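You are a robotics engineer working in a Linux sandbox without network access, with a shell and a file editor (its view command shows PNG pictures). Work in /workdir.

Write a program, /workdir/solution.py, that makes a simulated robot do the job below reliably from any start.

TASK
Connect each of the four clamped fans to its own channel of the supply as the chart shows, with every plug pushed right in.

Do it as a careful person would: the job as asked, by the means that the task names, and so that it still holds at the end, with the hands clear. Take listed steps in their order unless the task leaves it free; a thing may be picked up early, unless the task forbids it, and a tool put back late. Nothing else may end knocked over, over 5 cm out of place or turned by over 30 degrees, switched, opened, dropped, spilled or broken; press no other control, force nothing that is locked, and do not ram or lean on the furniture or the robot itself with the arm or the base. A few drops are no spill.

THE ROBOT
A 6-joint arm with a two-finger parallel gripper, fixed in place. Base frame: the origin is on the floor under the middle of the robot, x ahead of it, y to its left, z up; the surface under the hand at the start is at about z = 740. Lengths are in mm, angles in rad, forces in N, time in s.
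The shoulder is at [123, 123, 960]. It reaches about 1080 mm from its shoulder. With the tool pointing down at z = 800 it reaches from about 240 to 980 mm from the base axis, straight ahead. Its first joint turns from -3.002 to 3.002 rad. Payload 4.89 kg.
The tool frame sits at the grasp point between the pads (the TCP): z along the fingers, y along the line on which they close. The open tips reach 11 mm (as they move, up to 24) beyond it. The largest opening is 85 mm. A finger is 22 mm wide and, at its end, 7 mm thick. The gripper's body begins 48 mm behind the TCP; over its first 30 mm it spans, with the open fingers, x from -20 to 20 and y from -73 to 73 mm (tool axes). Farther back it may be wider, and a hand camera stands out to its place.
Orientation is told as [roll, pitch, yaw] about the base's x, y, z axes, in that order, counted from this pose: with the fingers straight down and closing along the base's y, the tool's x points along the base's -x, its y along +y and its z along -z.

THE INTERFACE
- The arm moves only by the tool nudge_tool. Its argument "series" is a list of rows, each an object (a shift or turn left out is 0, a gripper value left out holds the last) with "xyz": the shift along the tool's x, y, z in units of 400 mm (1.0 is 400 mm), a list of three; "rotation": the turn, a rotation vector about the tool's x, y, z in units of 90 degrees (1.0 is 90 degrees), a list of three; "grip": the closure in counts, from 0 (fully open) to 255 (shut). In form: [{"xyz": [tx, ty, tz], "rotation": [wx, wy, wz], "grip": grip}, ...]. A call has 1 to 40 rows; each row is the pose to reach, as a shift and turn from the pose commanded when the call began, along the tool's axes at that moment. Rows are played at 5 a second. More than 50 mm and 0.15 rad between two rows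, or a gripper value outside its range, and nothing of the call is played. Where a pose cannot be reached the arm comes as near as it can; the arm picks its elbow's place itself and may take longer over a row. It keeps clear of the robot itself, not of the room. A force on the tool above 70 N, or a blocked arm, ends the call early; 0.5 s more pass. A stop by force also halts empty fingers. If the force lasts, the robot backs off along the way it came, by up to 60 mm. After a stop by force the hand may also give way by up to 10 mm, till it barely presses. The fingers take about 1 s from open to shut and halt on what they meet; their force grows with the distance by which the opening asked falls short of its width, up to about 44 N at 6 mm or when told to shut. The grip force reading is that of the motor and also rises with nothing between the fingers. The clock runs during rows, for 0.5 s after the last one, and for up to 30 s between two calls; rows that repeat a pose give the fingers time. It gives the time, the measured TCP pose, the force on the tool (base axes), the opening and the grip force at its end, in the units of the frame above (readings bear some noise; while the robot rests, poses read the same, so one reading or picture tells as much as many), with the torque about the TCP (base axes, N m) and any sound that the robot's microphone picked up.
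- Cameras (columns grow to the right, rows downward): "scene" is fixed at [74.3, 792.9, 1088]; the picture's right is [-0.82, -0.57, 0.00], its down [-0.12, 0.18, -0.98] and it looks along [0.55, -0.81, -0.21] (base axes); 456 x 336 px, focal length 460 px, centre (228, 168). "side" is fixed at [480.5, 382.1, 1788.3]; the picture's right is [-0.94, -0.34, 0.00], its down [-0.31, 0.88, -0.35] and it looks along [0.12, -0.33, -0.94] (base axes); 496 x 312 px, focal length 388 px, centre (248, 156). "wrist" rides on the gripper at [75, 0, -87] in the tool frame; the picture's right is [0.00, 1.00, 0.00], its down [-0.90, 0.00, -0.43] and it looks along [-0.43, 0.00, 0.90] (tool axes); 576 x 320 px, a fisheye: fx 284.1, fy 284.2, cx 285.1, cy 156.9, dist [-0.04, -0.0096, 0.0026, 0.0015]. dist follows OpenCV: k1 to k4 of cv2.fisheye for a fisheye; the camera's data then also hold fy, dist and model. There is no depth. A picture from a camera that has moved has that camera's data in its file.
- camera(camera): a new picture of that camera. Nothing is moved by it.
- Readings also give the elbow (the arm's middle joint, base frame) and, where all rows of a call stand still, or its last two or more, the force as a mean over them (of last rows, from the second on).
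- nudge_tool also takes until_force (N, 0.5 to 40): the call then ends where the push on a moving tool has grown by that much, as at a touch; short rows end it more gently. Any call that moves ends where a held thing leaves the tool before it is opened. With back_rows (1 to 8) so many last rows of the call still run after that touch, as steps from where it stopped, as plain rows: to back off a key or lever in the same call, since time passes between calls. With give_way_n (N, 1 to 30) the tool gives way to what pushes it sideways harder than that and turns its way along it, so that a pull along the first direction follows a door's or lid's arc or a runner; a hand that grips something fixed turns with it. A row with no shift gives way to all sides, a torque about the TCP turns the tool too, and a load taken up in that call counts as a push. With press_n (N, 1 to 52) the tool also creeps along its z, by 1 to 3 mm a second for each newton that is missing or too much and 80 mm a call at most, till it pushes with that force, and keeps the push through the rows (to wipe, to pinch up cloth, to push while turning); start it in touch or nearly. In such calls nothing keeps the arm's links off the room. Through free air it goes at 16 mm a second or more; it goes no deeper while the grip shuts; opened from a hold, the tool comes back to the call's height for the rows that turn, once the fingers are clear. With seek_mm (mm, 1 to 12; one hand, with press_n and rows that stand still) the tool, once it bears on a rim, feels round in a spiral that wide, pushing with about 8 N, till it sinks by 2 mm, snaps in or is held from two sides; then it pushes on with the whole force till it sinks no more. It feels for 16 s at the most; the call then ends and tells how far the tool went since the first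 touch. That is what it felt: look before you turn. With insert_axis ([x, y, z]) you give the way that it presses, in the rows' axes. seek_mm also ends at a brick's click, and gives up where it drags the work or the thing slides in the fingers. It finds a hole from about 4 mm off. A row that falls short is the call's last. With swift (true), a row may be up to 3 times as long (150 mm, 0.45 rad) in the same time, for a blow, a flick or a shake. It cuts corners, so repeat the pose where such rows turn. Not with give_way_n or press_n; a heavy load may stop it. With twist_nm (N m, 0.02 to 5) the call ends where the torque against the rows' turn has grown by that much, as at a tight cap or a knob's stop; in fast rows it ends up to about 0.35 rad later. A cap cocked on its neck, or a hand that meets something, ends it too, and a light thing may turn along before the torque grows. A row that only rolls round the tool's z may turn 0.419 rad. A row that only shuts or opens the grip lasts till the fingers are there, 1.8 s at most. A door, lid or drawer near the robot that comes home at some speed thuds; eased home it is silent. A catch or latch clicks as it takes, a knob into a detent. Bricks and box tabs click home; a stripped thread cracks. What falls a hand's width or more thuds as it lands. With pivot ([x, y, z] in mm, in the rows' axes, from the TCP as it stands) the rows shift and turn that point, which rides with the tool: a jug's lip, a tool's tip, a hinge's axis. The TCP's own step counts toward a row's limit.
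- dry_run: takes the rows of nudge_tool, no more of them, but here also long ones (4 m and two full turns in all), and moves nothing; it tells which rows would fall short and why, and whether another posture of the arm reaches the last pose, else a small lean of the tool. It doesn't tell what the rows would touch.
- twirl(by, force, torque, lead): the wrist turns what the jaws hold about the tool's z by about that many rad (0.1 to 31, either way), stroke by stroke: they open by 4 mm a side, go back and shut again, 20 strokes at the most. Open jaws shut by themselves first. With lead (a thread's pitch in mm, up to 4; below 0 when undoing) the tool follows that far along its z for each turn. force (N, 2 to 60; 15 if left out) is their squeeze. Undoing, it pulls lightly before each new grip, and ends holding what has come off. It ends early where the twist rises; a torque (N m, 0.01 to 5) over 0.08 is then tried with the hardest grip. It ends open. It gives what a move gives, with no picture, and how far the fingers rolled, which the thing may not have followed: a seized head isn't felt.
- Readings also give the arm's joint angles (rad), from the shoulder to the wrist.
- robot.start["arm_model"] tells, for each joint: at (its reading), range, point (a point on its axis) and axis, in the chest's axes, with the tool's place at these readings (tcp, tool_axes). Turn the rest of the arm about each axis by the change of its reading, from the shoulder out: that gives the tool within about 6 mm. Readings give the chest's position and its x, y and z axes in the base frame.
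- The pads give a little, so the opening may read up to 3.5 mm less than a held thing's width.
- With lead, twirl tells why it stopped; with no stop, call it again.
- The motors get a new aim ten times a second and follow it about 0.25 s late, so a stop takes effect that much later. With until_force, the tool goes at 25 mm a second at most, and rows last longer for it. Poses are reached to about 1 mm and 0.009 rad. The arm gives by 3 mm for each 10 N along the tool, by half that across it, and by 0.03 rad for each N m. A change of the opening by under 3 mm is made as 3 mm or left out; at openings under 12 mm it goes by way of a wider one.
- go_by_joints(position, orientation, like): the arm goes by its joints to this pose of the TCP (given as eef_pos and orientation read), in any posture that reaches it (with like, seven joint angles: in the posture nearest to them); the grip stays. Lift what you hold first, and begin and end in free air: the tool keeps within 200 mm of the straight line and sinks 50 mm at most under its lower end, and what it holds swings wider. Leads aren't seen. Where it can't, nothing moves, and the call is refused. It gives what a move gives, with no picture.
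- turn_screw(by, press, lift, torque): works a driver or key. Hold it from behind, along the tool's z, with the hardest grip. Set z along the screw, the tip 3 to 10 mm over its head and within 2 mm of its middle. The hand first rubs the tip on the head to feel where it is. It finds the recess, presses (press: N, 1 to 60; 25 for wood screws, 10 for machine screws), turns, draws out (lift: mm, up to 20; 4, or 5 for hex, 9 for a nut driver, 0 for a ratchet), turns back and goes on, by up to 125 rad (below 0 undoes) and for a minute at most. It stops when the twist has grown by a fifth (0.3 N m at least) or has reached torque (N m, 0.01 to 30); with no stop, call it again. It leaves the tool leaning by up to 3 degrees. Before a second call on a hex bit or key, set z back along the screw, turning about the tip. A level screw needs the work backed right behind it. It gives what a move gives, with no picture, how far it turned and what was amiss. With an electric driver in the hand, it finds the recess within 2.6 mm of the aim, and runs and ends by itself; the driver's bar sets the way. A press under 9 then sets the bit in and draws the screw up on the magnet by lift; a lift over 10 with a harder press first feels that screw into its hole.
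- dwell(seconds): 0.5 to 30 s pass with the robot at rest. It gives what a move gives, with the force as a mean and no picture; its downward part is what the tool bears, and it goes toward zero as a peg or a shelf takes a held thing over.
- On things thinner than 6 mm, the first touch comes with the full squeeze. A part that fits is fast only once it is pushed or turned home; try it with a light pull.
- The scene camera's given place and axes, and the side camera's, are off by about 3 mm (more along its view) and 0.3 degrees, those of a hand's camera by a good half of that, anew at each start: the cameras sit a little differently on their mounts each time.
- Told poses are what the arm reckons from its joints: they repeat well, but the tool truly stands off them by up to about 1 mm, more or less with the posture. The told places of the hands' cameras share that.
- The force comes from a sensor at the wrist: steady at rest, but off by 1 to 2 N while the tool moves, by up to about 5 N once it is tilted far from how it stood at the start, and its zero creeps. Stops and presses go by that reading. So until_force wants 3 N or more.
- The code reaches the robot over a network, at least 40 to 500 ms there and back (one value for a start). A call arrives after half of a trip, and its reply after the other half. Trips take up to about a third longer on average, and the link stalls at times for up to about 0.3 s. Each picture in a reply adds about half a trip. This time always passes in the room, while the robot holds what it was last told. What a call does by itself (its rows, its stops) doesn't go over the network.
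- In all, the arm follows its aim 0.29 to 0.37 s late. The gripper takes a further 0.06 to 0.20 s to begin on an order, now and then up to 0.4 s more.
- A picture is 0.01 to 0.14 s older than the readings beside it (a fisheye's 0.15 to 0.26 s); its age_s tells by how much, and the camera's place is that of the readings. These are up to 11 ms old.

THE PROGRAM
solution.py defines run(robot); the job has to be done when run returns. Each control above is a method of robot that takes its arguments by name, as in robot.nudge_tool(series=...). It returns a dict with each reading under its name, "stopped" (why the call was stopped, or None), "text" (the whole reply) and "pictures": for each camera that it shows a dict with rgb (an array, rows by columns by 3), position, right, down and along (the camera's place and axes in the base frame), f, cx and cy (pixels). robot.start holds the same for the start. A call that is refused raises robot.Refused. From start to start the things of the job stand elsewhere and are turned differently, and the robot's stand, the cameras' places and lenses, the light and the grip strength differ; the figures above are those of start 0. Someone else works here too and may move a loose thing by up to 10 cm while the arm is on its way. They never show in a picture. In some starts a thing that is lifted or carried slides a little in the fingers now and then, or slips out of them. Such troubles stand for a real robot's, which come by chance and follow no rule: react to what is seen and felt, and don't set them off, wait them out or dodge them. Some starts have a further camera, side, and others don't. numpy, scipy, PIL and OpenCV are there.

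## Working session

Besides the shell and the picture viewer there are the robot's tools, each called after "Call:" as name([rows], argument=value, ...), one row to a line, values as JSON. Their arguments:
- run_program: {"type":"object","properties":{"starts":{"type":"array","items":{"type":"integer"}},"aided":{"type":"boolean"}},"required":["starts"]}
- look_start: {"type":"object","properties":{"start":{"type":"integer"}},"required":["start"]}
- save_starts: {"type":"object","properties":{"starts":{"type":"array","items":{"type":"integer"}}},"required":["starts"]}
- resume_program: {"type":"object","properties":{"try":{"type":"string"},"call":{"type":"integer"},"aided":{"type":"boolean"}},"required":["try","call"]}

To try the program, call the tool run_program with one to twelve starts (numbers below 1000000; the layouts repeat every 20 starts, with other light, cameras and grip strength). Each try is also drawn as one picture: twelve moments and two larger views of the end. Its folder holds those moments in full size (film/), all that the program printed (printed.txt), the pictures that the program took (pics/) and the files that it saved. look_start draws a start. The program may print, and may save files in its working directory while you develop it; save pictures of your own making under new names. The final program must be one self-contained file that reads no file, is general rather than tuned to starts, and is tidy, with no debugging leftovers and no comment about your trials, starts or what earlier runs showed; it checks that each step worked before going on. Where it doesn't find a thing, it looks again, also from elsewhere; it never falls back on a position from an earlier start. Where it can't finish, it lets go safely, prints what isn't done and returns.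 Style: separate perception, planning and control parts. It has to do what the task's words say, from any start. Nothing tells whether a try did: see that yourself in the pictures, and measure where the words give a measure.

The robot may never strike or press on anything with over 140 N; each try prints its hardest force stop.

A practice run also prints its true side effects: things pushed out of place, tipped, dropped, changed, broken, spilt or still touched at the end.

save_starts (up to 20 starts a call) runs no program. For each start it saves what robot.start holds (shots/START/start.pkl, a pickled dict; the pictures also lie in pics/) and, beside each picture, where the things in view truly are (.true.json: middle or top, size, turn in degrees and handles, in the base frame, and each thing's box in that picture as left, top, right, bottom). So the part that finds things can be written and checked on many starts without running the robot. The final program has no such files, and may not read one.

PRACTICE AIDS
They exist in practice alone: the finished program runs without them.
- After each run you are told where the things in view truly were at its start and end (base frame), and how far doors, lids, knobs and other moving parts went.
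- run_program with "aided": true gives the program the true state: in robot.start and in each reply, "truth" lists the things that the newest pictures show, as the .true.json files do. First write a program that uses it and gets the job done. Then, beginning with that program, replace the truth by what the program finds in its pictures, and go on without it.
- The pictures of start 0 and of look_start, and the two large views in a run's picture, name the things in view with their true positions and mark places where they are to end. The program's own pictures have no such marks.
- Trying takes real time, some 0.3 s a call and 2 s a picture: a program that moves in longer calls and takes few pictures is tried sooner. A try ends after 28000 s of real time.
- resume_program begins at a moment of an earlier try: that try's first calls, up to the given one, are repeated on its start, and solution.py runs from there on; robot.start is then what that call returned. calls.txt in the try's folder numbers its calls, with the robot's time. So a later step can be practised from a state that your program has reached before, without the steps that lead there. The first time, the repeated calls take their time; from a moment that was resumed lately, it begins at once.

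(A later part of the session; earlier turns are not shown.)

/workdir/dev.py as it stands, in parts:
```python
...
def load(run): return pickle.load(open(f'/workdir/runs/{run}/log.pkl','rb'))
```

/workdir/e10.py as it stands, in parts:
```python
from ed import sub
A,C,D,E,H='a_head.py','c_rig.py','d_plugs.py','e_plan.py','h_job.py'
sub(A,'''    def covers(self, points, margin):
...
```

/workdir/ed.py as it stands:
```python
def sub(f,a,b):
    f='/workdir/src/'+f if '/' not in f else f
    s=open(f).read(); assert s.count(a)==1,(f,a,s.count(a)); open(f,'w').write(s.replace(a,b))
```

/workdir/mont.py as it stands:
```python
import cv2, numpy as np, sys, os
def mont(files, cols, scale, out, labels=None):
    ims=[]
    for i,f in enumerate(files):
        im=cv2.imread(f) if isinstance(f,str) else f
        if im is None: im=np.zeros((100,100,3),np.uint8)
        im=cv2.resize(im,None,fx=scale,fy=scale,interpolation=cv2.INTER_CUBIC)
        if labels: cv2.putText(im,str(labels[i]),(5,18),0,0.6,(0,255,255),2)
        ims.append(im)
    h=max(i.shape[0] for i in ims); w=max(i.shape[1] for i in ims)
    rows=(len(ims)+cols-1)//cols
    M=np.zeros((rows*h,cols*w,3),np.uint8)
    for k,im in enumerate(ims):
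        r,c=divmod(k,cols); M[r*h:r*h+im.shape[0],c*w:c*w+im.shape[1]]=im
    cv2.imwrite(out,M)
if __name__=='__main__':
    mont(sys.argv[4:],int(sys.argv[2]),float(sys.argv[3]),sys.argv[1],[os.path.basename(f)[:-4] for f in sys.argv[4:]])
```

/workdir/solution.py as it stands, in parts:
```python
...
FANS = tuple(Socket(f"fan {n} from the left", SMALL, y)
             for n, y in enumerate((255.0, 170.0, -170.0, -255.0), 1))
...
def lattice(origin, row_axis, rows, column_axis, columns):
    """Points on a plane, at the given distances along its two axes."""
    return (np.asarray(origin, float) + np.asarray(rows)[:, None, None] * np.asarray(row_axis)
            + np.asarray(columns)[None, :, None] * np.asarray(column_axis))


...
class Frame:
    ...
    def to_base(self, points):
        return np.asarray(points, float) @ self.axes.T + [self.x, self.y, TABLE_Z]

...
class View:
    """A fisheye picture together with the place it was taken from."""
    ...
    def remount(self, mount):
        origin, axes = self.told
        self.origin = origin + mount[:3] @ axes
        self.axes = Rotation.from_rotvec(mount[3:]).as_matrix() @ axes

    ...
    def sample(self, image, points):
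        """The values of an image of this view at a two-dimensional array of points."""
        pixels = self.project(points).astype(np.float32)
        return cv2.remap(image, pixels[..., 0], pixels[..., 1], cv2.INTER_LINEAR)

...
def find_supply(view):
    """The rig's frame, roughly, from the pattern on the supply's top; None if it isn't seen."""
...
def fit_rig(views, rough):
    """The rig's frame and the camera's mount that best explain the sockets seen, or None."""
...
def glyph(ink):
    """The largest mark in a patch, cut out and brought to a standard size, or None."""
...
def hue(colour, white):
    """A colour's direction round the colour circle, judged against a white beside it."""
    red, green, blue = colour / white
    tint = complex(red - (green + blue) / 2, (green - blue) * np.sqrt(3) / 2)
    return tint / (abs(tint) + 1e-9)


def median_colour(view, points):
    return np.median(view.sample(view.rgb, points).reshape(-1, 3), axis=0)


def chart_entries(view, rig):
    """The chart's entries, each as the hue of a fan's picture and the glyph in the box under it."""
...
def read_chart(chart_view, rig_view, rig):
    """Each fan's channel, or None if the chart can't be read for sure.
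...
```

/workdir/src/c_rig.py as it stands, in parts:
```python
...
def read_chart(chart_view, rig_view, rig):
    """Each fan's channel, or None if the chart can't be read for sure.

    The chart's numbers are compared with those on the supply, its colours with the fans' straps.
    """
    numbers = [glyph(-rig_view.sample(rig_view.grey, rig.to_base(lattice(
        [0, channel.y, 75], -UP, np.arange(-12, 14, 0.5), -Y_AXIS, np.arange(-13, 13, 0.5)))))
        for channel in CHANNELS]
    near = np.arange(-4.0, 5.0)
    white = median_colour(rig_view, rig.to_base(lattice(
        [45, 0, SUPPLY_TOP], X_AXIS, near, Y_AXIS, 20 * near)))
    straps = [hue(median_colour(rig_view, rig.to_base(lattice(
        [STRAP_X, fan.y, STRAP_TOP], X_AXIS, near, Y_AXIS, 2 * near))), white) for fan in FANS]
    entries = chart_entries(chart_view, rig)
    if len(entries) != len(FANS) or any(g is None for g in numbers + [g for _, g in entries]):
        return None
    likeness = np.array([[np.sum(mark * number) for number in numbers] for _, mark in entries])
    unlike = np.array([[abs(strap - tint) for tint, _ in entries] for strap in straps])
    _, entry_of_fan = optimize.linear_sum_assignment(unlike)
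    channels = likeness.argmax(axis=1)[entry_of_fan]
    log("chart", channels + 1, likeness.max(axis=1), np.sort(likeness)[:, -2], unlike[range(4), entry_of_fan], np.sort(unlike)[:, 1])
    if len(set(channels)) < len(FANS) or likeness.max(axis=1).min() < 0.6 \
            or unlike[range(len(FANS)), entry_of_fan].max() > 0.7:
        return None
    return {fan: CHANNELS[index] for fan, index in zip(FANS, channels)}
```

Call:
run_program(starts=[415,416,417,418,419])

```text
start 415: the program ran to its end; ended at 590 s after 315 calls; force stops 0; side effects: none; picture: runs/061_start415/film.png
truly, at the start (base frame, mm): charging lead middle [485.0, 299.0, 742.0]; wide plug middle [586.0, 226.0, 745.0], turned -106.0 degrees; small plug middle [609.0, 306.0, 744.0], turned -106.0 degrees; charging lead middle [565.0, 158.0, 742.0]; wide plug middle [660.0, 88.0, 745.0], turned -115.0 degrees; small plug middle [695.0, 164.0, 744.0], turned -115.0 degrees; charging lead middle [476.0, -21.0, 743.0]; wide plug middle [578.0, 26.0, 745.0], turned -97.0 degrees; small plug middle [607.0, -60.0, 744.0], turned -88.0 degrees; charging lead middle [451.0, -40.0, 741.0]; wide plug middle [575.0, -22.0, 745.0], turned -101.0 degrees; small plug middle [558.0, -104.0, 744.0], turned -102.0 degrees
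truly, at the end (base frame, mm): charging lead middle [612.0, 173.0, 764.0]; wide plug middle [725.0, 140.0, 786.0], turned -90.0 degrees; small plug middle [725.0, 220.0, 794.0], turned -90.0 degrees; charging lead middle [625.0, 181.0, 766.0]; wide plug middle [725.0, 68.0, 786.0], turned -90.0 degrees; small plug middle [725.0, 305.0, 794.0], turned -90.0 degrees; charging lead middle [622.0, -10.0, 766.0]; wide plug middle [725.0, 104.0, 786.0], turned -90.0 degrees; small plug middle [725.0, -120.0, 794.0], turned -90.0 degrees; charging lead middle [619.0, -107.0, 765.0]; wide plug middle [725.0, -4.0, 786.0], turned -90.0 degrees; small plug middle [725.0, -205.0, 794.0], turned -90.0 degrees; channel chart middle [1021.0, 50.0, 873.0], turned -90.0 degrees
All four fans are connected as the chart shows.

start 416: the program ran to its end; ended at 612 s after 315 calls; force stops 0; side effects: none; picture: runs/061_start416/film.png
truly, at the start (base frame, mm): charging lead middle [471.0, 203.0, 743.0]; wide plug middle [595.0, 217.0, 746.0], turned -67.0 degrees; small plug middle [559.0, 292.0, 744.0], turned -64.0 degrees; charging lead middle [541.0, 143.0, 743.0]; wide plug middle [655.0, 91.0, 745.0], turned -94.0 degrees; small plug middle [661.0, 175.0, 744.0], turned -93.0 degrees; charging lead middle [574.0, 12.0, 742.0]; wide plug middle [697.0, 33.0, 745.0], turned -100.0 degrees; small plug middle [682.0, -50.0, 744.0], turned -100.0 degrees; charging lead middle [552.0, -243.0, 742.0]; wide plug middle [659.0, -178.0, 745.0], turned -79.0 degrees; small plug middle [675.0, -261.0, 744.0], turned -79.0 degrees
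truly, at the end (base frame, mm): charging lead middle [625.0, 189.0, 766.0]; wide plug middle [725.0, 68.0, 786.0], turned -90.0 degrees; small plug middle [725.0, 305.0, 794.0], turned -90.0 degrees; charging lead middle [613.0, 168.0, 765.0]; wide plug middle [725.0, 140.0, 786.0], turned -90.0 degrees; small plug middle [725.0, 220.0, 794.0], turned -90.0 degrees; charging lead middle [623.0, -10.0, 764.0]; wide plug middle [725.0, 104.0, 786.0], turned -90.0 degrees; small plug middle [725.0, -120.0, 794.0], turned -90.0 degrees; charging lead middle [619.0, -104.0, 765.0]; wide plug middle [725.0, -4.0, 786.0], turned -90.0 degrees; small plug middle [725.0, -205.0, 794.0], turned -90.0 degrees; channel chart middle [1021.0, 50.0, 873.0], turned -90.0 degrees
All four fans are connected as the chart shows.

start 417: the program ran to its end; ended at 600 s after 318 calls; force stops 0; side effects: none; picture: runs/061_start417/film.png
truly, at the start (base frame, mm): charging lead middle [433.0, 102.0, 743.0]; wide plug middle [549.0, 56.0, 745.0], turned -92.0 degrees; small plug middle [551.0, 140.0, 744.0], turned -92.0 degrees; charging lead middle [524.0, 57.0, 742.0]; wide plug middle [645.0, 25.0, 745.0], turned -85.0 degrees; small plug middle [638.0, 109.0, 744.0], turned -85.0 degrees; charging lead middle [525.0, -93.0, 742.0]; wide plug middle [647.0, -67.0, 745.0], turned -98.0 degrees; small plug middle [636.0, -150.0, 744.0], turned -98.0 degrees; charging lead middle [485.0, -229.0, 742.0]; wide plug middle [608.0, -245.0, 745.0], turned -117.0 degrees; small plug middle [570.0, -319.0, 744.0], turned -117.0 degrees
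truly, at the end (base frame, mm): charging lead middle [573.0, 36.0, 770.0]; wide plug middle [675.0, -82.0, 786.0], turned -90.0 degrees; small plug middle [675.0, 155.0, 794.0], turned -90.0 degrees; charging lead middle [563.0, 40.0, 764.0]; wide plug middle [675.0, -10.0, 786.0], turned -90.0 degrees; small plug middle [675.0, 70.0, 794.0], turned -90.0 degrees; charging lead middle [572.0, -158.0, 765.0]; wide plug middle [675.0, -46.0, 786.0], turned -90.0 degrees; small plug middle [675.0, -270.0, 794.0], turned -90.0 degrees; charging lead middle [569.0, -259.0, 764.0]; wide plug middle [675.0, -154.0, 786.0], turned -90.0 degrees; small plug middle [675.0, -355.0, 794.0], turned -90.0 degrees; channel chart middle [971.0, -100.0, 873.0], turned -90.0 degrees
All four fans are connected as the chart shows.

start 418: the program ran to its end; ended at 634 s after 315 calls; force stops 0; side effects: none; picture: runs/061_start418/film.png
truly, at the start (base frame, mm): charging lead middle [565.0, 170.0, 743.0]; wide plug middle [687.0, 155.0, 746.0], turned -77.0 degrees; small plug middle [673.0, 236.0, 745.0], turned -77.0 degrees; charging lead middle [654.0, 175.0, 743.0]; wide plug middle [746.0, 91.0, 745.0], turned -111.0 degrees; small plug middle [778.0, 169.0, 744.0], turned -113.0 degrees; charging lead middle [630.0, -123.0, 742.0]; wide plug middle [724.0, -44.0, 745.0], turned -71.0 degrees; small plug middle [755.0, -122.0, 744.0], turned -72.0 degrees; charging lead middle [587.0, -171.0, 744.0]; wide plug middle [711.0, -177.0, 746.0], turned -113.0 degrees; small plug middle [679.0, -256.0, 744.0], turned -112.0 degrees
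truly, at the end (base frame, mm): charging lead middle [725.0, 136.0, 764.0]; wide plug middle [825.0, 18.0, 785.0], turned -90.0 degrees; small plug middle [825.0, 255.0, 794.0], turned -90.0 degrees; charging lead middle [717.0, 147.0, 762.0]; wide plug middle [825.0, 90.0, 786.0], turned -90.0 degrees; small plug middle [825.0, 170.0, 794.0], turned -90.0 degrees; charging lead middle [722.0, -58.0, 765.0]; wide plug middle [825.0, 54.0, 786.0], turned -90.0 degrees; small plug middle [825.0, -170.0, 794.0], turned -90.0 degrees; charging lead middle [719.0, -154.0, 765.0]; wide plug middle [825.0, -54.0, 786.0], turned -90.0 degrees; small plug middle [825.0, -255.0, 794.0], turned -90.0 degrees; channel chart middle [1121.0, 0.0, 873.0], turned -90.0 degrees
All four fans are connected as the chart shows.

start 419: the program ran to its end; ended at 605 s after 315 calls; force stops 0; side effects: none; picture: runs/061_start419/film.png
truly, at the start (base frame, mm): charging lead middle [567.0, 332.0, 742.0]; wide plug middle [668.0, 258.0, 745.0], turned -106.0 degrees; small plug middle [692.0, 339.0, 744.0], turned -106.0 degrees; charging lead middle [582.0, 110.0, 742.0]; wide plug middle [699.0, 67.0, 745.0], turned -91.0 degrees; small plug middle [700.0, 151.0, 744.0], turned -91.0 degrees; charging lead middle [512.0, -39.0, 742.0]; wide plug middle [626.0, 14.0, 745.0], turned -85.0 degrees; small plug middle [633.0, -70.0, 744.0], turned -85.0 degrees; charging lead middle [496.0, -196.0, 742.0]; wide plug middle [614.0, -155.0, 745.0], turned -91.0 degrees; small plug middle [613.0, -239.0, 744.0], turned -91.0 degrees
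truly, at the end (base frame, mm): charging lead middle [623.0, 186.0, 769.0]; wide plug middle [725.0, 68.0, 786.0], turned -90.0 degrees; small plug middle [725.0, 305.0, 794.0], turned -90.0 degrees; charging lead middle [613.0, 192.0, 764.0]; wide plug middle [725.0, 140.0, 786.0], turned -90.0 degrees; small plug middle [725.0, 220.0, 794.0], turned -90.0 degrees; charging lead middle [622.0, -7.0, 765.0]; wide plug middle [725.0, 104.0, 786.0], turned -90.0 degrees; small plug middle [725.0, -120.0, 794.0], turned -90.0 degrees; charging lead middle [619.0, -104.0, 765.0]; wide plug middle [725.0, -4.0, 786.0], turned -90.0 degrees; small plug middle [725.0, -205.0, 794.0], turned -90.0 degrees; channel chart middle [1021.0, 50.0, 873.0], turned -90.0 degrees
All four fans are connected as the chart shows.
```

```bash
cd /workdir && ls runs/059_start407 && head -5 runs/059_start407/calls.txt | cut -c1-300; for d in runs/058_start4* runs/059_start4* runs/060_start4* runs/061_start4*; do echo "$d snaps=$(grep -ci snap $d/calls.txt) pops=$(grep -ci 'pop' $d/calls.txt) thud=$(grep -ci thud $d/calls.txt) left=$(grep -ci -E 'left the|slip|leaves' $d/calls.txt)"; done
```

```text
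calls.txt
film
film.png
pics
printed.txt
solution.py
1 1.8 s nudge_tool
2 2.1 s camera
3 5.2 s nudge_tool
4 5.5 s camera
5 7.3 s nudge_tool
runs/058_start400 snaps=0 pops=0 thud=0 left=0
runs/058_start401 snaps=0 pops=0 thud=0 left=0
runs/058_start402 snaps=0 pops=0 thud=0 left=0
runs/058_start403 snaps=0 pops=0 thud=0 left=0
runs/058_start404 snaps=0 pops=0 thud=0 left=0
runs/059_start405 snaps=0 pops=0 thud=0 left=0
runs/059_start406 snaps=0 pops=0 thud=0 left=0
runs/059_start407 snaps=0 pops=0 thud=0 left=0
runs/059_start408 snaps=0 pops=0 thud=0 left=0
runs/059_start409 snaps=0 pops=0 thud=0 left=0
runs/060_start410 snaps=0 pops=0 thud=0 left=0
runs/060_start411 snaps=0 pops=0 thud=0 left=0
runs/060_start412 snaps=0 pops=0 thud=0 left=0
runs/060_start413 snaps=0 pops=0 thud=0 left=0
runs/060_start414 snaps=0 pops=0 thud=0 left=0
runs/061_start415 snaps=0 pops=0 thud=0 left=0
runs/061_start416 snaps=0 pops=0 thud=0 left=0
runs/061_start417 snaps=0 pops=0 thud=0 left=0
runs/061_start418 snaps=0 pops=0 thud=0 left=0
runs/061_start419 snaps=0 pops=0 thud=0 left=0
```

View /workdir/runs/059_start407/film.png

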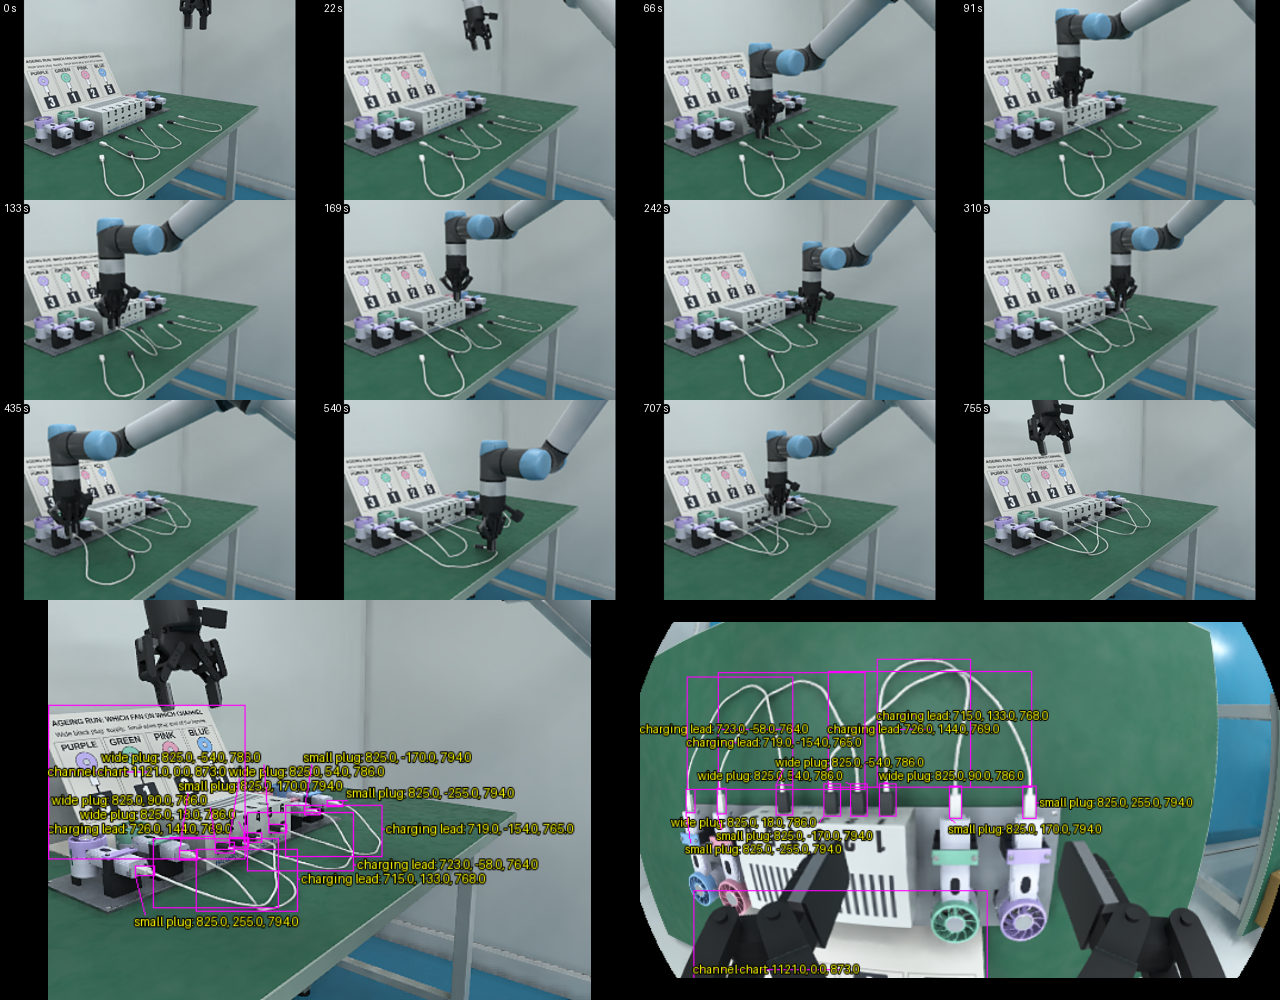

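```bash
cd /workdir && cat hov.py | head -40; ls runs/059_start407/pics | grep -c png; ls runs/059_start407/pics | head; python - <<'E'
for r in ('059_start405','059_start407','059_start408'):
    L=[l.split() for l in open(f'runs/{r}/calls.txt')]
    s=''.join('C' if l[-1]=='camera' else '.' for l in L)
    import re
    parts=re.split(r'(?<=C\.C\.C\.C)(?=\.)',s)
    print(r); n=0
    for p in parts:
        print('  ',n+1,L[n][1],p); n+=len(p)
E
```

```text
import pickle,sys,cv2,re
from mont import *
run=sys.argv[1]; key=sys.argv[2]
L=pickle.load(open(run+'/log.pkl','rb')); T=open(run+'/trace.txt').read()
ims=[];names=[]
for m in re.finditer(r'pic (\d+) (hover|pinch)\n((?:(?!.*survey).*\n)*)',T):
    notes=re.findall(r'NOTE (.*)',m.group(3))
    if key in notes or key=='all':
        i=int(m.group(1)); ims.append(L[i]['pic']['rgb'][0:240,130:450,::-1].copy()); names.append(f"{i} "+' '.join(notes))
mont(ims,4,1.45,'v/a.png',names)
94
000_scene.json
000_scene.png
000_side.json
000_side.png
000_wrist.json
000_wrist.png
002_wrist.json
002_wrist.png
005_wrist.json
005_wrist.png
059_start405
   1 1.7 .C.C.C.C
   9 10.6 .C
   11 13.1 .C
   13 14.9 .C
   15 17.6 .C
   17 19.7 .C
   19 22.4 .C
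   21 24.4 .C
   23 33.6 ..C...C......C..C.C......C.C.C.C
   55 93.0 .C
   57 94.9 ......C..C.C......C.C.C.C
   82 145.9 .C
   84 147.7 ......C..C.C......C.C.C.C
   109 202.5 .C
   111 204.2 ......C..C.C......C.C.C.C
   136 254.2 .C
   138 256.0 ......C..C.C......C.C.C.C
   163 306.4 .C
   165 308.1 ......C..C.C......C.C.C.C
   190 354.5 .C
   192 356.2 .......C..C.C......C.C.C.C
   218 405.6 .C
   220 407.4 ......C..C.C......C.C.C.C
   245 450.2 ..................................................................C.C.C.C
059_start407
   1 1.8 .C.C.C.C
   9 13.9 .C
   11 16.8 .C
   13 19.1 .C
   15 22.4 .C
   17 24.9 .C
   19 28.9 .C
   21 31.4 .C
   23 41.5 ..C...C......C..C.C......C.C.C.C
   55 110.7 .C
   57 113.1 ......C..C.C......C.C.C.C
   82 169.4 .C
   84 171.6 ......C..C.C......C.C.C.C
   109 229.8 .C
   111 232.0 ......C..C.C......C.C.C.C
   136 291.8 .C
   138 294.0 ......C..C.C......C.C.C.C
   163 349.6 .C
   165 351.8 ......C..C.C......C.C.C.C
   190 403.6 .C
   192 405.7 ......C..C.C......C.C.C.C
   217 456.6 .C
   219 458.8 .........C.........C.C.C.C
   245 511.4 .C
   247 514.8 ............C.C.C.C
   266 565.4 .C
   268 567.6 ......C..C.C......C.C.C.C
   293 620.1 .................................................................C.C.C.C
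059_start408
   1 2.0 .C.C.C.C
   9 11.7 .C
   11 14.5 .C
   13 16.7 .C
   15 20.8 .C
   17 24.5 .C
   19 26.5 .C
   21 28.8 .C
   23 31.0 .C
   25 33.8 .C
   27 35.9 .C
   29 38.9 .C
   31 41.3 .C
   33 44.2 .C
   35 46.6 .C
   37 57.6 ..C...C......C..C.C......C.C.C.C
   69 124.5 .C
   71 126.8 ......C..C.C......C.C.C.C
   96 182.0 .C
   98 184.1 ......C..C.C......C.C.C.C
   123 237.2 .C
   125 239.3 ......C..C.C......C.C.C.C
   150 297.3 .C
   152 299.4 ......C..C.C......C.C.C.C
   177 351.4 .C
   179 353.6 ......C..C.C......C.C.C.C
   204 406.2 .C
   206 408.2 ......C..C.C......C.C.C.C
   231 465.0 .C
   233 468.0 ......C..C.C......C.C.C.C
   258 514.8 .................................................................C.C.C.C
```

```bash
cd /workdir && python - <<'E'
import cv2,glob,os
from mont import *
fs=sorted(glob.glob('runs/059_start407/pics/*_wrist.png'))
sel=[f for f in fs if 216<=int(os.path.basename(f)[:3])<=285]
print([os.path.basename(f)[:3] for f in sel])
mont([cv2.imread(f) for f in sel[:16]],4,0.8,'v/a.png',[os.path.basename(f)[:3] for f in sel[:16]])
fs=sorted(glob.glob('runs/059_start408/pics/*_wrist.png'))[1:17]
mont([cv2.imread(f) for f in fs],4,0.8,'v/b.png',[os.path.basename(f)[:3] for f in fs])
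E
```

```text
['221', '223', '225', '227', '229', '237', '240', '242', '250', '252', '254', '256', '258', '269', '280', '282', '284']
```

View /workdir/v/a.png

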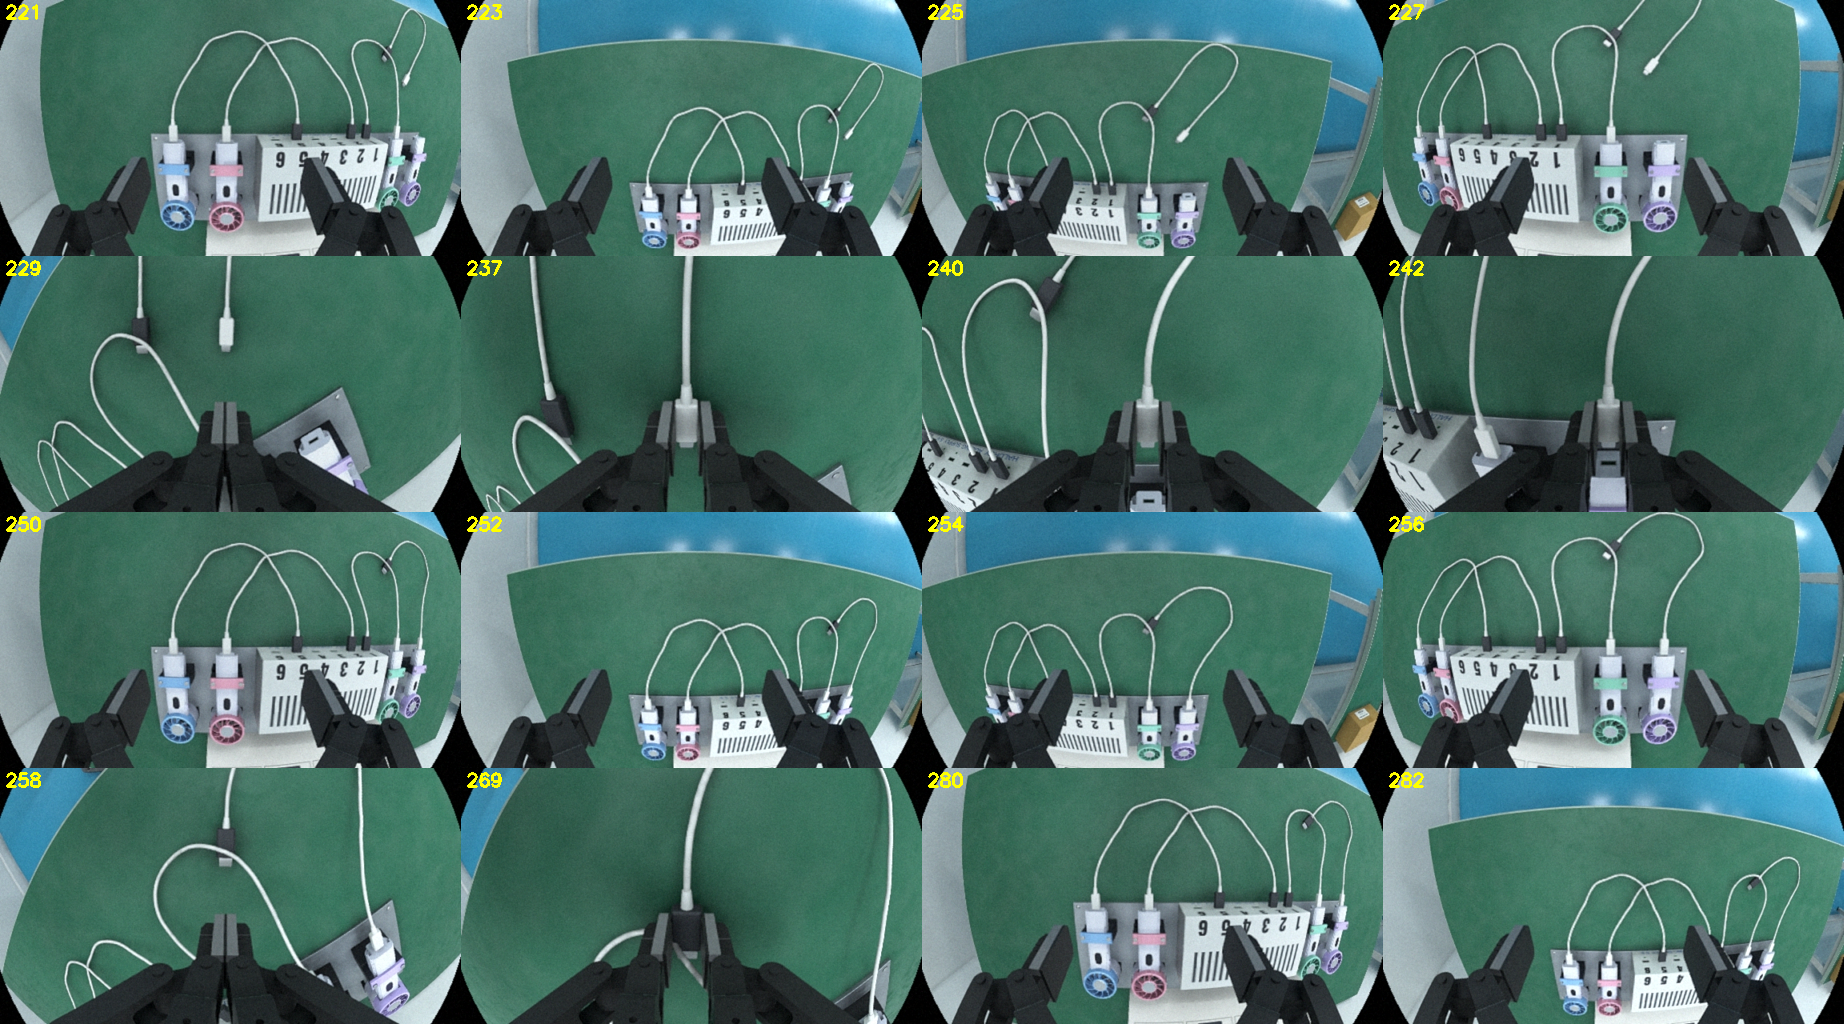

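View /workdir/v/b.png

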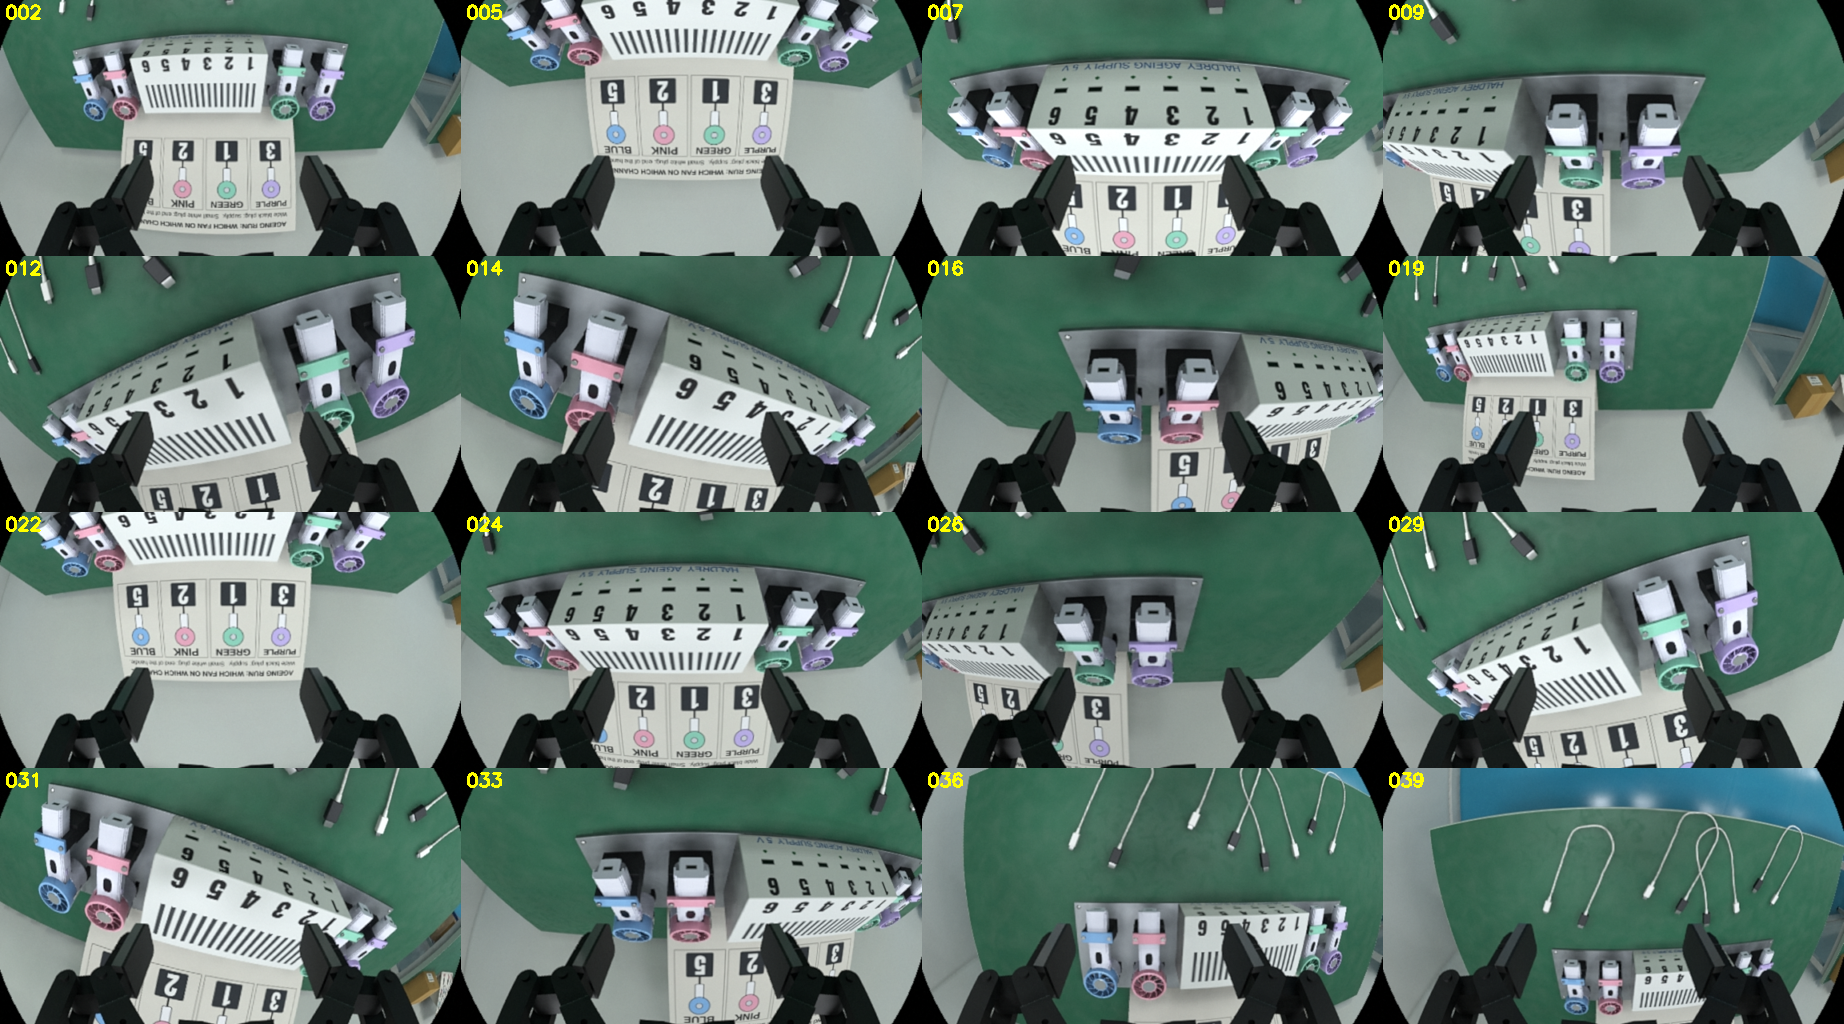

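```bash
cd /workdir && cat runs/059_start408/pics/005_wrist.json | head -c 700; echo; cat > chk.py <<'E'
import json,glob,sys,os,numpy as np
from PIL import Image
import solution as S
from scipy import optimize
def pic(f):
    d=json.load(open(f[:-4]+'.json')); d['rgb']=np.array(Image.open(f).convert('RGB')); return d
for run in sorted(glob.glob('runs/0[56]*_start4*')):
    fs=sorted(glob.glob(run+'/pics/*_wrist.png'))[1:8]
    V=[S.View(pic(f)) for f in fs]
    rig=S.find_supply(V[0]); fit=S.fit_rig(V[2:],rig)
    if fit is None: print(run,'fit fails'); continue
    rig,m=fit; V[1].remount(m)
    en=S.chart_entries(V[1],rig)
    rv=V[2]
    numbers=[S.glyph(-rv.sample(rv.grey, rig.to_base(S.lattice([0,c.y,75],-S.UP,np.arange(-12,14,0.5),-S.Y_AXIS,np.arange(-13,13,0.5))))) for c in S.CHANNELS]
    near=np.arange(-4.,5)
    white=S.median_colour(rv,rig.to_base(S.lattice([45,0,S.SUPPLY_TOP],S.X_AXIS,near,S.Y_AXIS,20*near)))
    straps=[S.hue(S.median_colour(rv,rig.to_base(S.lattice([S.STRAP_X,f.y,S.STRAP_TOP],S.X_AXIS,near,S.Y_AXIS,2*near))),white) for f in S.FANS]
    lk=np.array([[np.sum(g*n) for n in numbers] for _,g in en]); un=np.array([[abs(s-t) for t,_ in en] for s in straps])
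    a,b=optimize.linear_sum_assignment(un)
    srt=np.sort(lk,axis=1)
    print(run[-3:],len(en),'best',srt[:,-1].round(2),'margin',(srt[:,-1]-srt[:,-2]).round(2),'hue',un[a,b].round(2),(lk.argmax(1)[b]+1), S.read_chart(V[1],rv,rig) is not None)
E
python chk.py
```

```text
{"position": [629.9, -53.2, 995.7], "right": [-0.0024, 1.0, -0.0026], "down": [0.226, 0.0031, 0.9742], "along": [0.9741, 0.0017, -0.226], "f": 284.1, "cx": 285.1, "cy": 156.9, "fy": 284.2, "dist": [-0.04, -0.0096, 0.0026, 0.0015], "model": "fisheye", "age_s": 0.246}
400 4 best [0.98 0.99 0.99 0.97] margin [0.12 0.18 0.26 0.22] hue [0.27 0.19 0.48 0.14] [3 1 2 5] True
401 4 best [0.98 1.   0.99 0.98] margin [0.18 0.33 0.26 0.13] hue [0.09 0.14 0.39 0.12] [3 1 2 5] True
402 4 best [0.99 0.99 0.99 0.96] margin [0.2  0.33 0.25 0.15] hue [0.   0.2  0.55 0.2 ] [3 1 2 5] True
403 4 best [0.99 0.98 0.99 0.97] margin [0.29 0.22 0.13 0.15] hue [0.47 0.17 0.41 0.09] [3 1 2 5] True
404 4 best [0.98 0.99 0.99 0.96] margin [0.17 0.3  0.27 0.16] hue [0.54 0.07 0.25 0.01] [3 1 2 5] True
405 4 best [0.99 0.98 0.99 0.98] margin [0.15 0.17 0.29 0.22] hue [0.08 0.17 0.43 0.13] [3 1 2 5] True
406 4 best [0.99 1.   0.99 0.98] margin [0.18 0.3  0.23 0.18] hue [0.09 0.18 0.41 0.13] [3 1 2 5] True
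407 4 best [0.98 0.99 0.99 0.97] margin [0.21 0.29 0.23 0.13] hue [0.35 0.14 0.3  0.07] [3 1 2 5] True
408 4 best [0.96 0.98 0.97 0.97] margin [0.16 0.32 0.22 0.12] hue [0.4  0.22 0.75 0.06] [3 1 2 5] False
409 4 best [0.97 1.   0.97 0.98] margin [0.19 0.3  0.2  0.17] hue [0.06 0.2  0.41 0.11] [3 1 2 5] True
410 4 best [0.99 0.99 0.99 0.98] margin [0.19 0.31 0.25 0.15] hue [0.21 0.   0.3  0.05] [3 1 2 5] True
411 4 best [0.99 0.98 0.98 0.98] margin [0.28 0.18 0.23 0.15] hue [0.17 0.24 0.3  0.07] [3 1 2 5] True
412 4 best [0.99 0.99 0.99 0.99] margin [0.2  0.33 0.25 0.17] hue [0.08 0.13 0.24 0.02] [3 1 2 5] True
413 4 best [0.99 0.96 0.99 0.99] margin [0.19 0.13 0.2  0.28] hue [0.28 0.18 0.67 0.13] [3 1 2 5] True
414 4 best [0.97 0.99 0.98 0.96] margin [0.18 0.28 0.23 0.08] hue [0.15 0.19 0.3  0.06] [3 1 2 5] True
415 4 best [0.98 0.99 0.99 0.97] margin [0.18 0.32 0.28 0.16] hue [0.36 0.06 0.17 0.03] [3 1 2 5] True
416 4 best [0.97 0.99 0.98 0.99] margin [0.16 0.3  0.27 0.18] hue [0.11 0.15 0.38 0.04] [3 1 2 5] True
417 4 best [0.98 0.99 0.99 0.98] margin [0.19 0.29 0.26 0.16] hue [0.31 0.21 0.41 0.02] [3 1 2 5] True
418 4 best [0.97 0.99 0.99 0.98] margin [0.21 0.18 0.28 0.17] hue [0.13 0.19 0.47 0.08] [3 1 2 5] True
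419 4 best [0.97 0.98 0.98 0.98] margin [0.33 0.24 0.15 0.17] hue [0.15 0.23 0.51 0.16] [3 1 2 5] True
```

```bash
cd /workdir && cat > chk2.py <<'E'
import json,glob,sys,os,itertools,numpy as np
from PIL import Image
import solution as S
from multiprocessing import Pool
def pic(f):
    d=json.load(open(f[:-4]+'.json')); d['rgb']=np.array(Image.open(f).convert('RGB')); return d
def one(run):
  try:
    fs=sorted(glob.glob(run+'/pics/*_wrist.png'))[1:8]
    V=[S.View(pic(f)) for f in fs]
    rig=S.find_supply(V[0]); fit=S.fit_rig(V[2:],rig)
    if fit is None: return None
    rig,m=fit; V[1].remount(m)
    en=S.chart_entries(V[1],rig); rv=V[2]
    if len(en)!=4: return None
    numbers=[S.glyph(-rv.sample(rv.grey, rig.to_base(S.lattice([0,c.y,75],-S.UP,np.arange(-12,14,0.5),-S.Y_AXIS,np.arange(-13,13,0.5))))) for c in S.CHANNELS]
    near=np.arange(-4.,5)
    white=S.median_colour(rv,rig.to_base(S.lattice([45,0,S.SUPPLY_TOP],S.X_AXIS,near,S.Y_AXIS,20*near)))
    straps=[S.hue(S.median_colour(rv,rig.to_base(S.lattice([S.STRAP_X,f.y,S.STRAP_TOP],S.X_AXIS,near,S.Y_AXIS,2*near))),white) for f in S.FANS]
    lk=np.array([[np.sum(g*n) for n in numbers] for _,g in en]); un=np.array([[abs(s-t) for t,_ in en] for s in straps])
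    P=sorted(itertools.permutations(range(4)),key=lambda p:(un[range(4),p]**2).sum())
    c=[(un[range(4),p]**2).sum() for p in P[:2]]
    return run,un[range(4),P[0]].max(),c[1]-c[0],tuple(lk.argmax(1)[list(P[0])]+1),white.round()
  except Exception as e: return None
runs=[r for r in sorted(glob.glob('runs/*_start*')) if os.path.isdir(r+'/pics')]
with Pool(4) as p: R=[r for r in p.map(one,runs) if r]
print(len(runs),len(R),set(r[3] for r in R))
print('worst misfit'); [print(r[0],round(r[1],2),round(r[2],2),r[4]) for r in sorted(R,key=lambda r:-r[1])[:8]]
print('least margin'); [print(r[0],round(r[1],2),round(r[2],2),r[4]) for r in sorted(R,key=lambda r:r[2])[:8]]
E
timeout 560 python chk2.py
```

```text
142 128 {(np.int64(3), np.int64(1), np.int64(2), np.int64(5))}
worst misfit
runs/020_start132 0.78 0.85 [181. 192. 192.]
runs/059_start408 0.75 0.86 [247. 255. 255.]
runs/013_start107 0.74 0.86 [168. 172. 163.]
runs/012_start105 0.71 0.96 [169. 178. 179.]
runs/040_start219 0.71 0.89 [204. 218. 219.]
runs/051_start313 0.71 0.62 [255. 255. 255.]
runs/020_start135 0.7 0.8 [218. 226. 222.]
runs/013_start110 0.68 0.6 [187. 203. 210.]
least margin
runs/021_start126 0.2 0.36 [255. 245. 241.]
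runs/061_start415 0.36 0.38 [244. 245. 246.]
runs/008_start19 0.4 0.39 [212. 209. 205.]
runs/011_start19 0.27 0.4 [212. 208. 205.]
runs/038_start212 0.18 0.42 [239. 232. 225.]
runs/060_start410 0.3 0.42 [230. 251. 254.]
runs/008_start18 0.56 0.45 [231. 253. 255.]
runs/025_start142 0.38 0.55 [241. 244. 241.]
```

```bash
cd /workdir && cp solution.py solution_400.py && python - <<'E'
from ed import sub
sub('c_rig.py','''    unlike = np.array([[abs(strap - tint) for tint, _ in entries] for strap in straps])
    _, entry_of_fan = optimize.linear_sum_assignment(unlike)
    channels = likeness.argmax(axis=1)[entry_of_fan]
    if len(set(channels)) < len(FANS) or likeness.max(axis=1).min() < 0.6 \\
            or unlike[range(len(FANS)), entry_of_fan].max() > 0.7:
''','''
    def colour_misfit(order):
        return sum(abs(strap - entries[index][0]) ** 2 for strap, index in zip(straps, order))

    best, runner_up = sorted(itertools.permutations(range(len(FANS))), key=colour_misfit)[:2]
    channels = likeness.argmax(axis=1)[list(best)]
    if len(set(channels)) < len(FANS) or likeness.max(axis=1).min() < 0.6 \\
            or colour_misfit(runner_up) - colour_misfit(best) < 0.15:
''')
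E
python final.py && diff solution_400.py solution.py; cat > chk3.py <<'E'
import json,glob,os,collections,numpy as np
from PIL import Image
import solution as S
from multiprocessing import Pool
def pic(f):
    d=json.load(open(f[:-4]+'.json')); d['rgb']=np.array(Image.open(f).convert('RGB')); return d
def one(run):
    fs=sorted(glob.glob(run+'/pics/*_wrist.png'))[1:8]
    if len(fs)<7: return run,'few pictures'
    V=[S.View(pic(f)) for f in fs]
    rig=S.find_supply(V[0])
    if rig is None: return run,'no supply'
    fit=S.fit_rig(V[2:],rig)
    if fit is None: return run,'no fit'
    rig,m=fit; V[1].remount(m)
    c=S.read_chart(V[1],V[2],rig)
    return run,('no chart' if c is None else ''.join(c[f].name[-1] for f in S.FANS))
runs=[r for r in sorted(glob.glob('runs/*_start*')) if os.path.isdir(r+'/pics')]
with Pool(4) as p: R=p.map(one,runs)
print(collections.Counter(r[1] for r in R))
for r in R:
    if r[1]!='3125': print(r)
E
timeout 560 python chk3.py
```

```text
lines 1337 long 0 
Counter({'3125': 121, 'no chart': 8, 'no supply': 6, 'no fit': 4, 'few pictures': 3})
('runs/002_start0', 'no chart')
('runs/003_start0', 'no supply')
('runs/004_start0', 'few pictures')
('runs/005_start0', 'no supply')
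('runs/012_start105', 'no chart')
('runs/013_start107', 'no chart')
('runs/020_start132', 'no chart')
('runs/020_start135', 'no chart')
('runs/036_start163', 'no fit')
('runs/040_start219', 'no chart')
('runs/041_start212', 'few pictures')
('runs/042_start212', 'few pictures')
('runs/043_start212', 'no supply')
('runs/044_start212', 'no fit')
('runs/045_start212', 'no supply')
('runs/046_start212', 'no supply')
('runs/047_start212', 'no supply')
('runs/051_start313', 'no chart')
('runs/052_start312', 'no fit')
('runs/053_start312', 'no fit')
('runs/059_start408', 'no chart')Traceback (most recent call last):
  File "<stdin>", line 2, in <module>
  File "/workdir/ed.py", line 3, in sub
    s=open(f).read(); assert s.count(a)==1,(f,a,s.count(a)); open(f,'w').write(s.replace(a,b))
                             ^^^^^^^^^^^^^
AssertionError: ('/workdir/src/c_rig.py', '    unlike = np.array([[abs(strap - tint) for tint, _ in entries] for strap in straps])\n    _, entry_of_fan = optimize.linear_sum_assignment(unlike)\n    channels = likeness.argmax(axis=1)[entry_of_fan]\n    if len(set(channels)) < len(FANS) or likeness.max(axis=1).min() < 0.6 \\\n            or unlike[range(len(FANS)), entry_of_fan].max() > 0.7:\n', 0)
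```

```bash
cd /workdir && sed -n '/^def read_chart/,$p' src/c_rig.py
```

```text
def read_chart(chart_view, rig_view, rig):
    """Each fan's channel, or None if the chart can't be read for sure.

    The chart's numbers are compared with those on the supply, its colours with the fans' straps.
    """
    numbers = [glyph(-rig_view.sample(rig_view.grey, rig.to_base(lattice(
        [0, channel.y, 75], -UP, np.arange(-12, 14, 0.5), -Y_AXIS, np.arange(-13, 13, 0.5)))))
        for channel in CHANNELS]
    near = np.arange(-4.0, 5.0)
    white = median_colour(rig_view, rig.to_base(lattice(
        [45, 0, SUPPLY_TOP], X_AXIS, near, Y_AXIS, 20 * near)))
    straps = [hue(median_colour(rig_view, rig.to_base(lattice(
        [STRAP_X, fan.y, STRAP_TOP], X_AXIS, near, Y_AXIS, 2 * near))), white) for fan in FANS]
    entries = chart_entries(chart_view, rig)
    if len(entries) != len(FANS) or any(g is None for g in numbers + [g for _, g in entries]):
        return None
    likeness = np.array([[np.sum(mark * number) for number in numbers] for _, mark in entries])
    unlike = np.array([[abs(strap - tint) for tint, _ in entries] for strap in straps])
    _, entry_of_fan = optimize.linear_sum_assignment(unlike)
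    channels = likeness.argmax(axis=1)[entry_of_fan]
    log("chart", channels + 1, likeness.max(axis=1), np.sort(likeness)[:, -2], unlike[range(4), entry_of_fan], np.sort(unlike)[:, 1])
    if len(set(channels)) < len(FANS) or likeness.max(axis=1).min() < 0.6 \
            or unlike[range(len(FANS)), entry_of_fan].max() > 0.7:
        return None
    return {fan: CHANNELS[index] for fan, index in zip(FANS, channels)}
```

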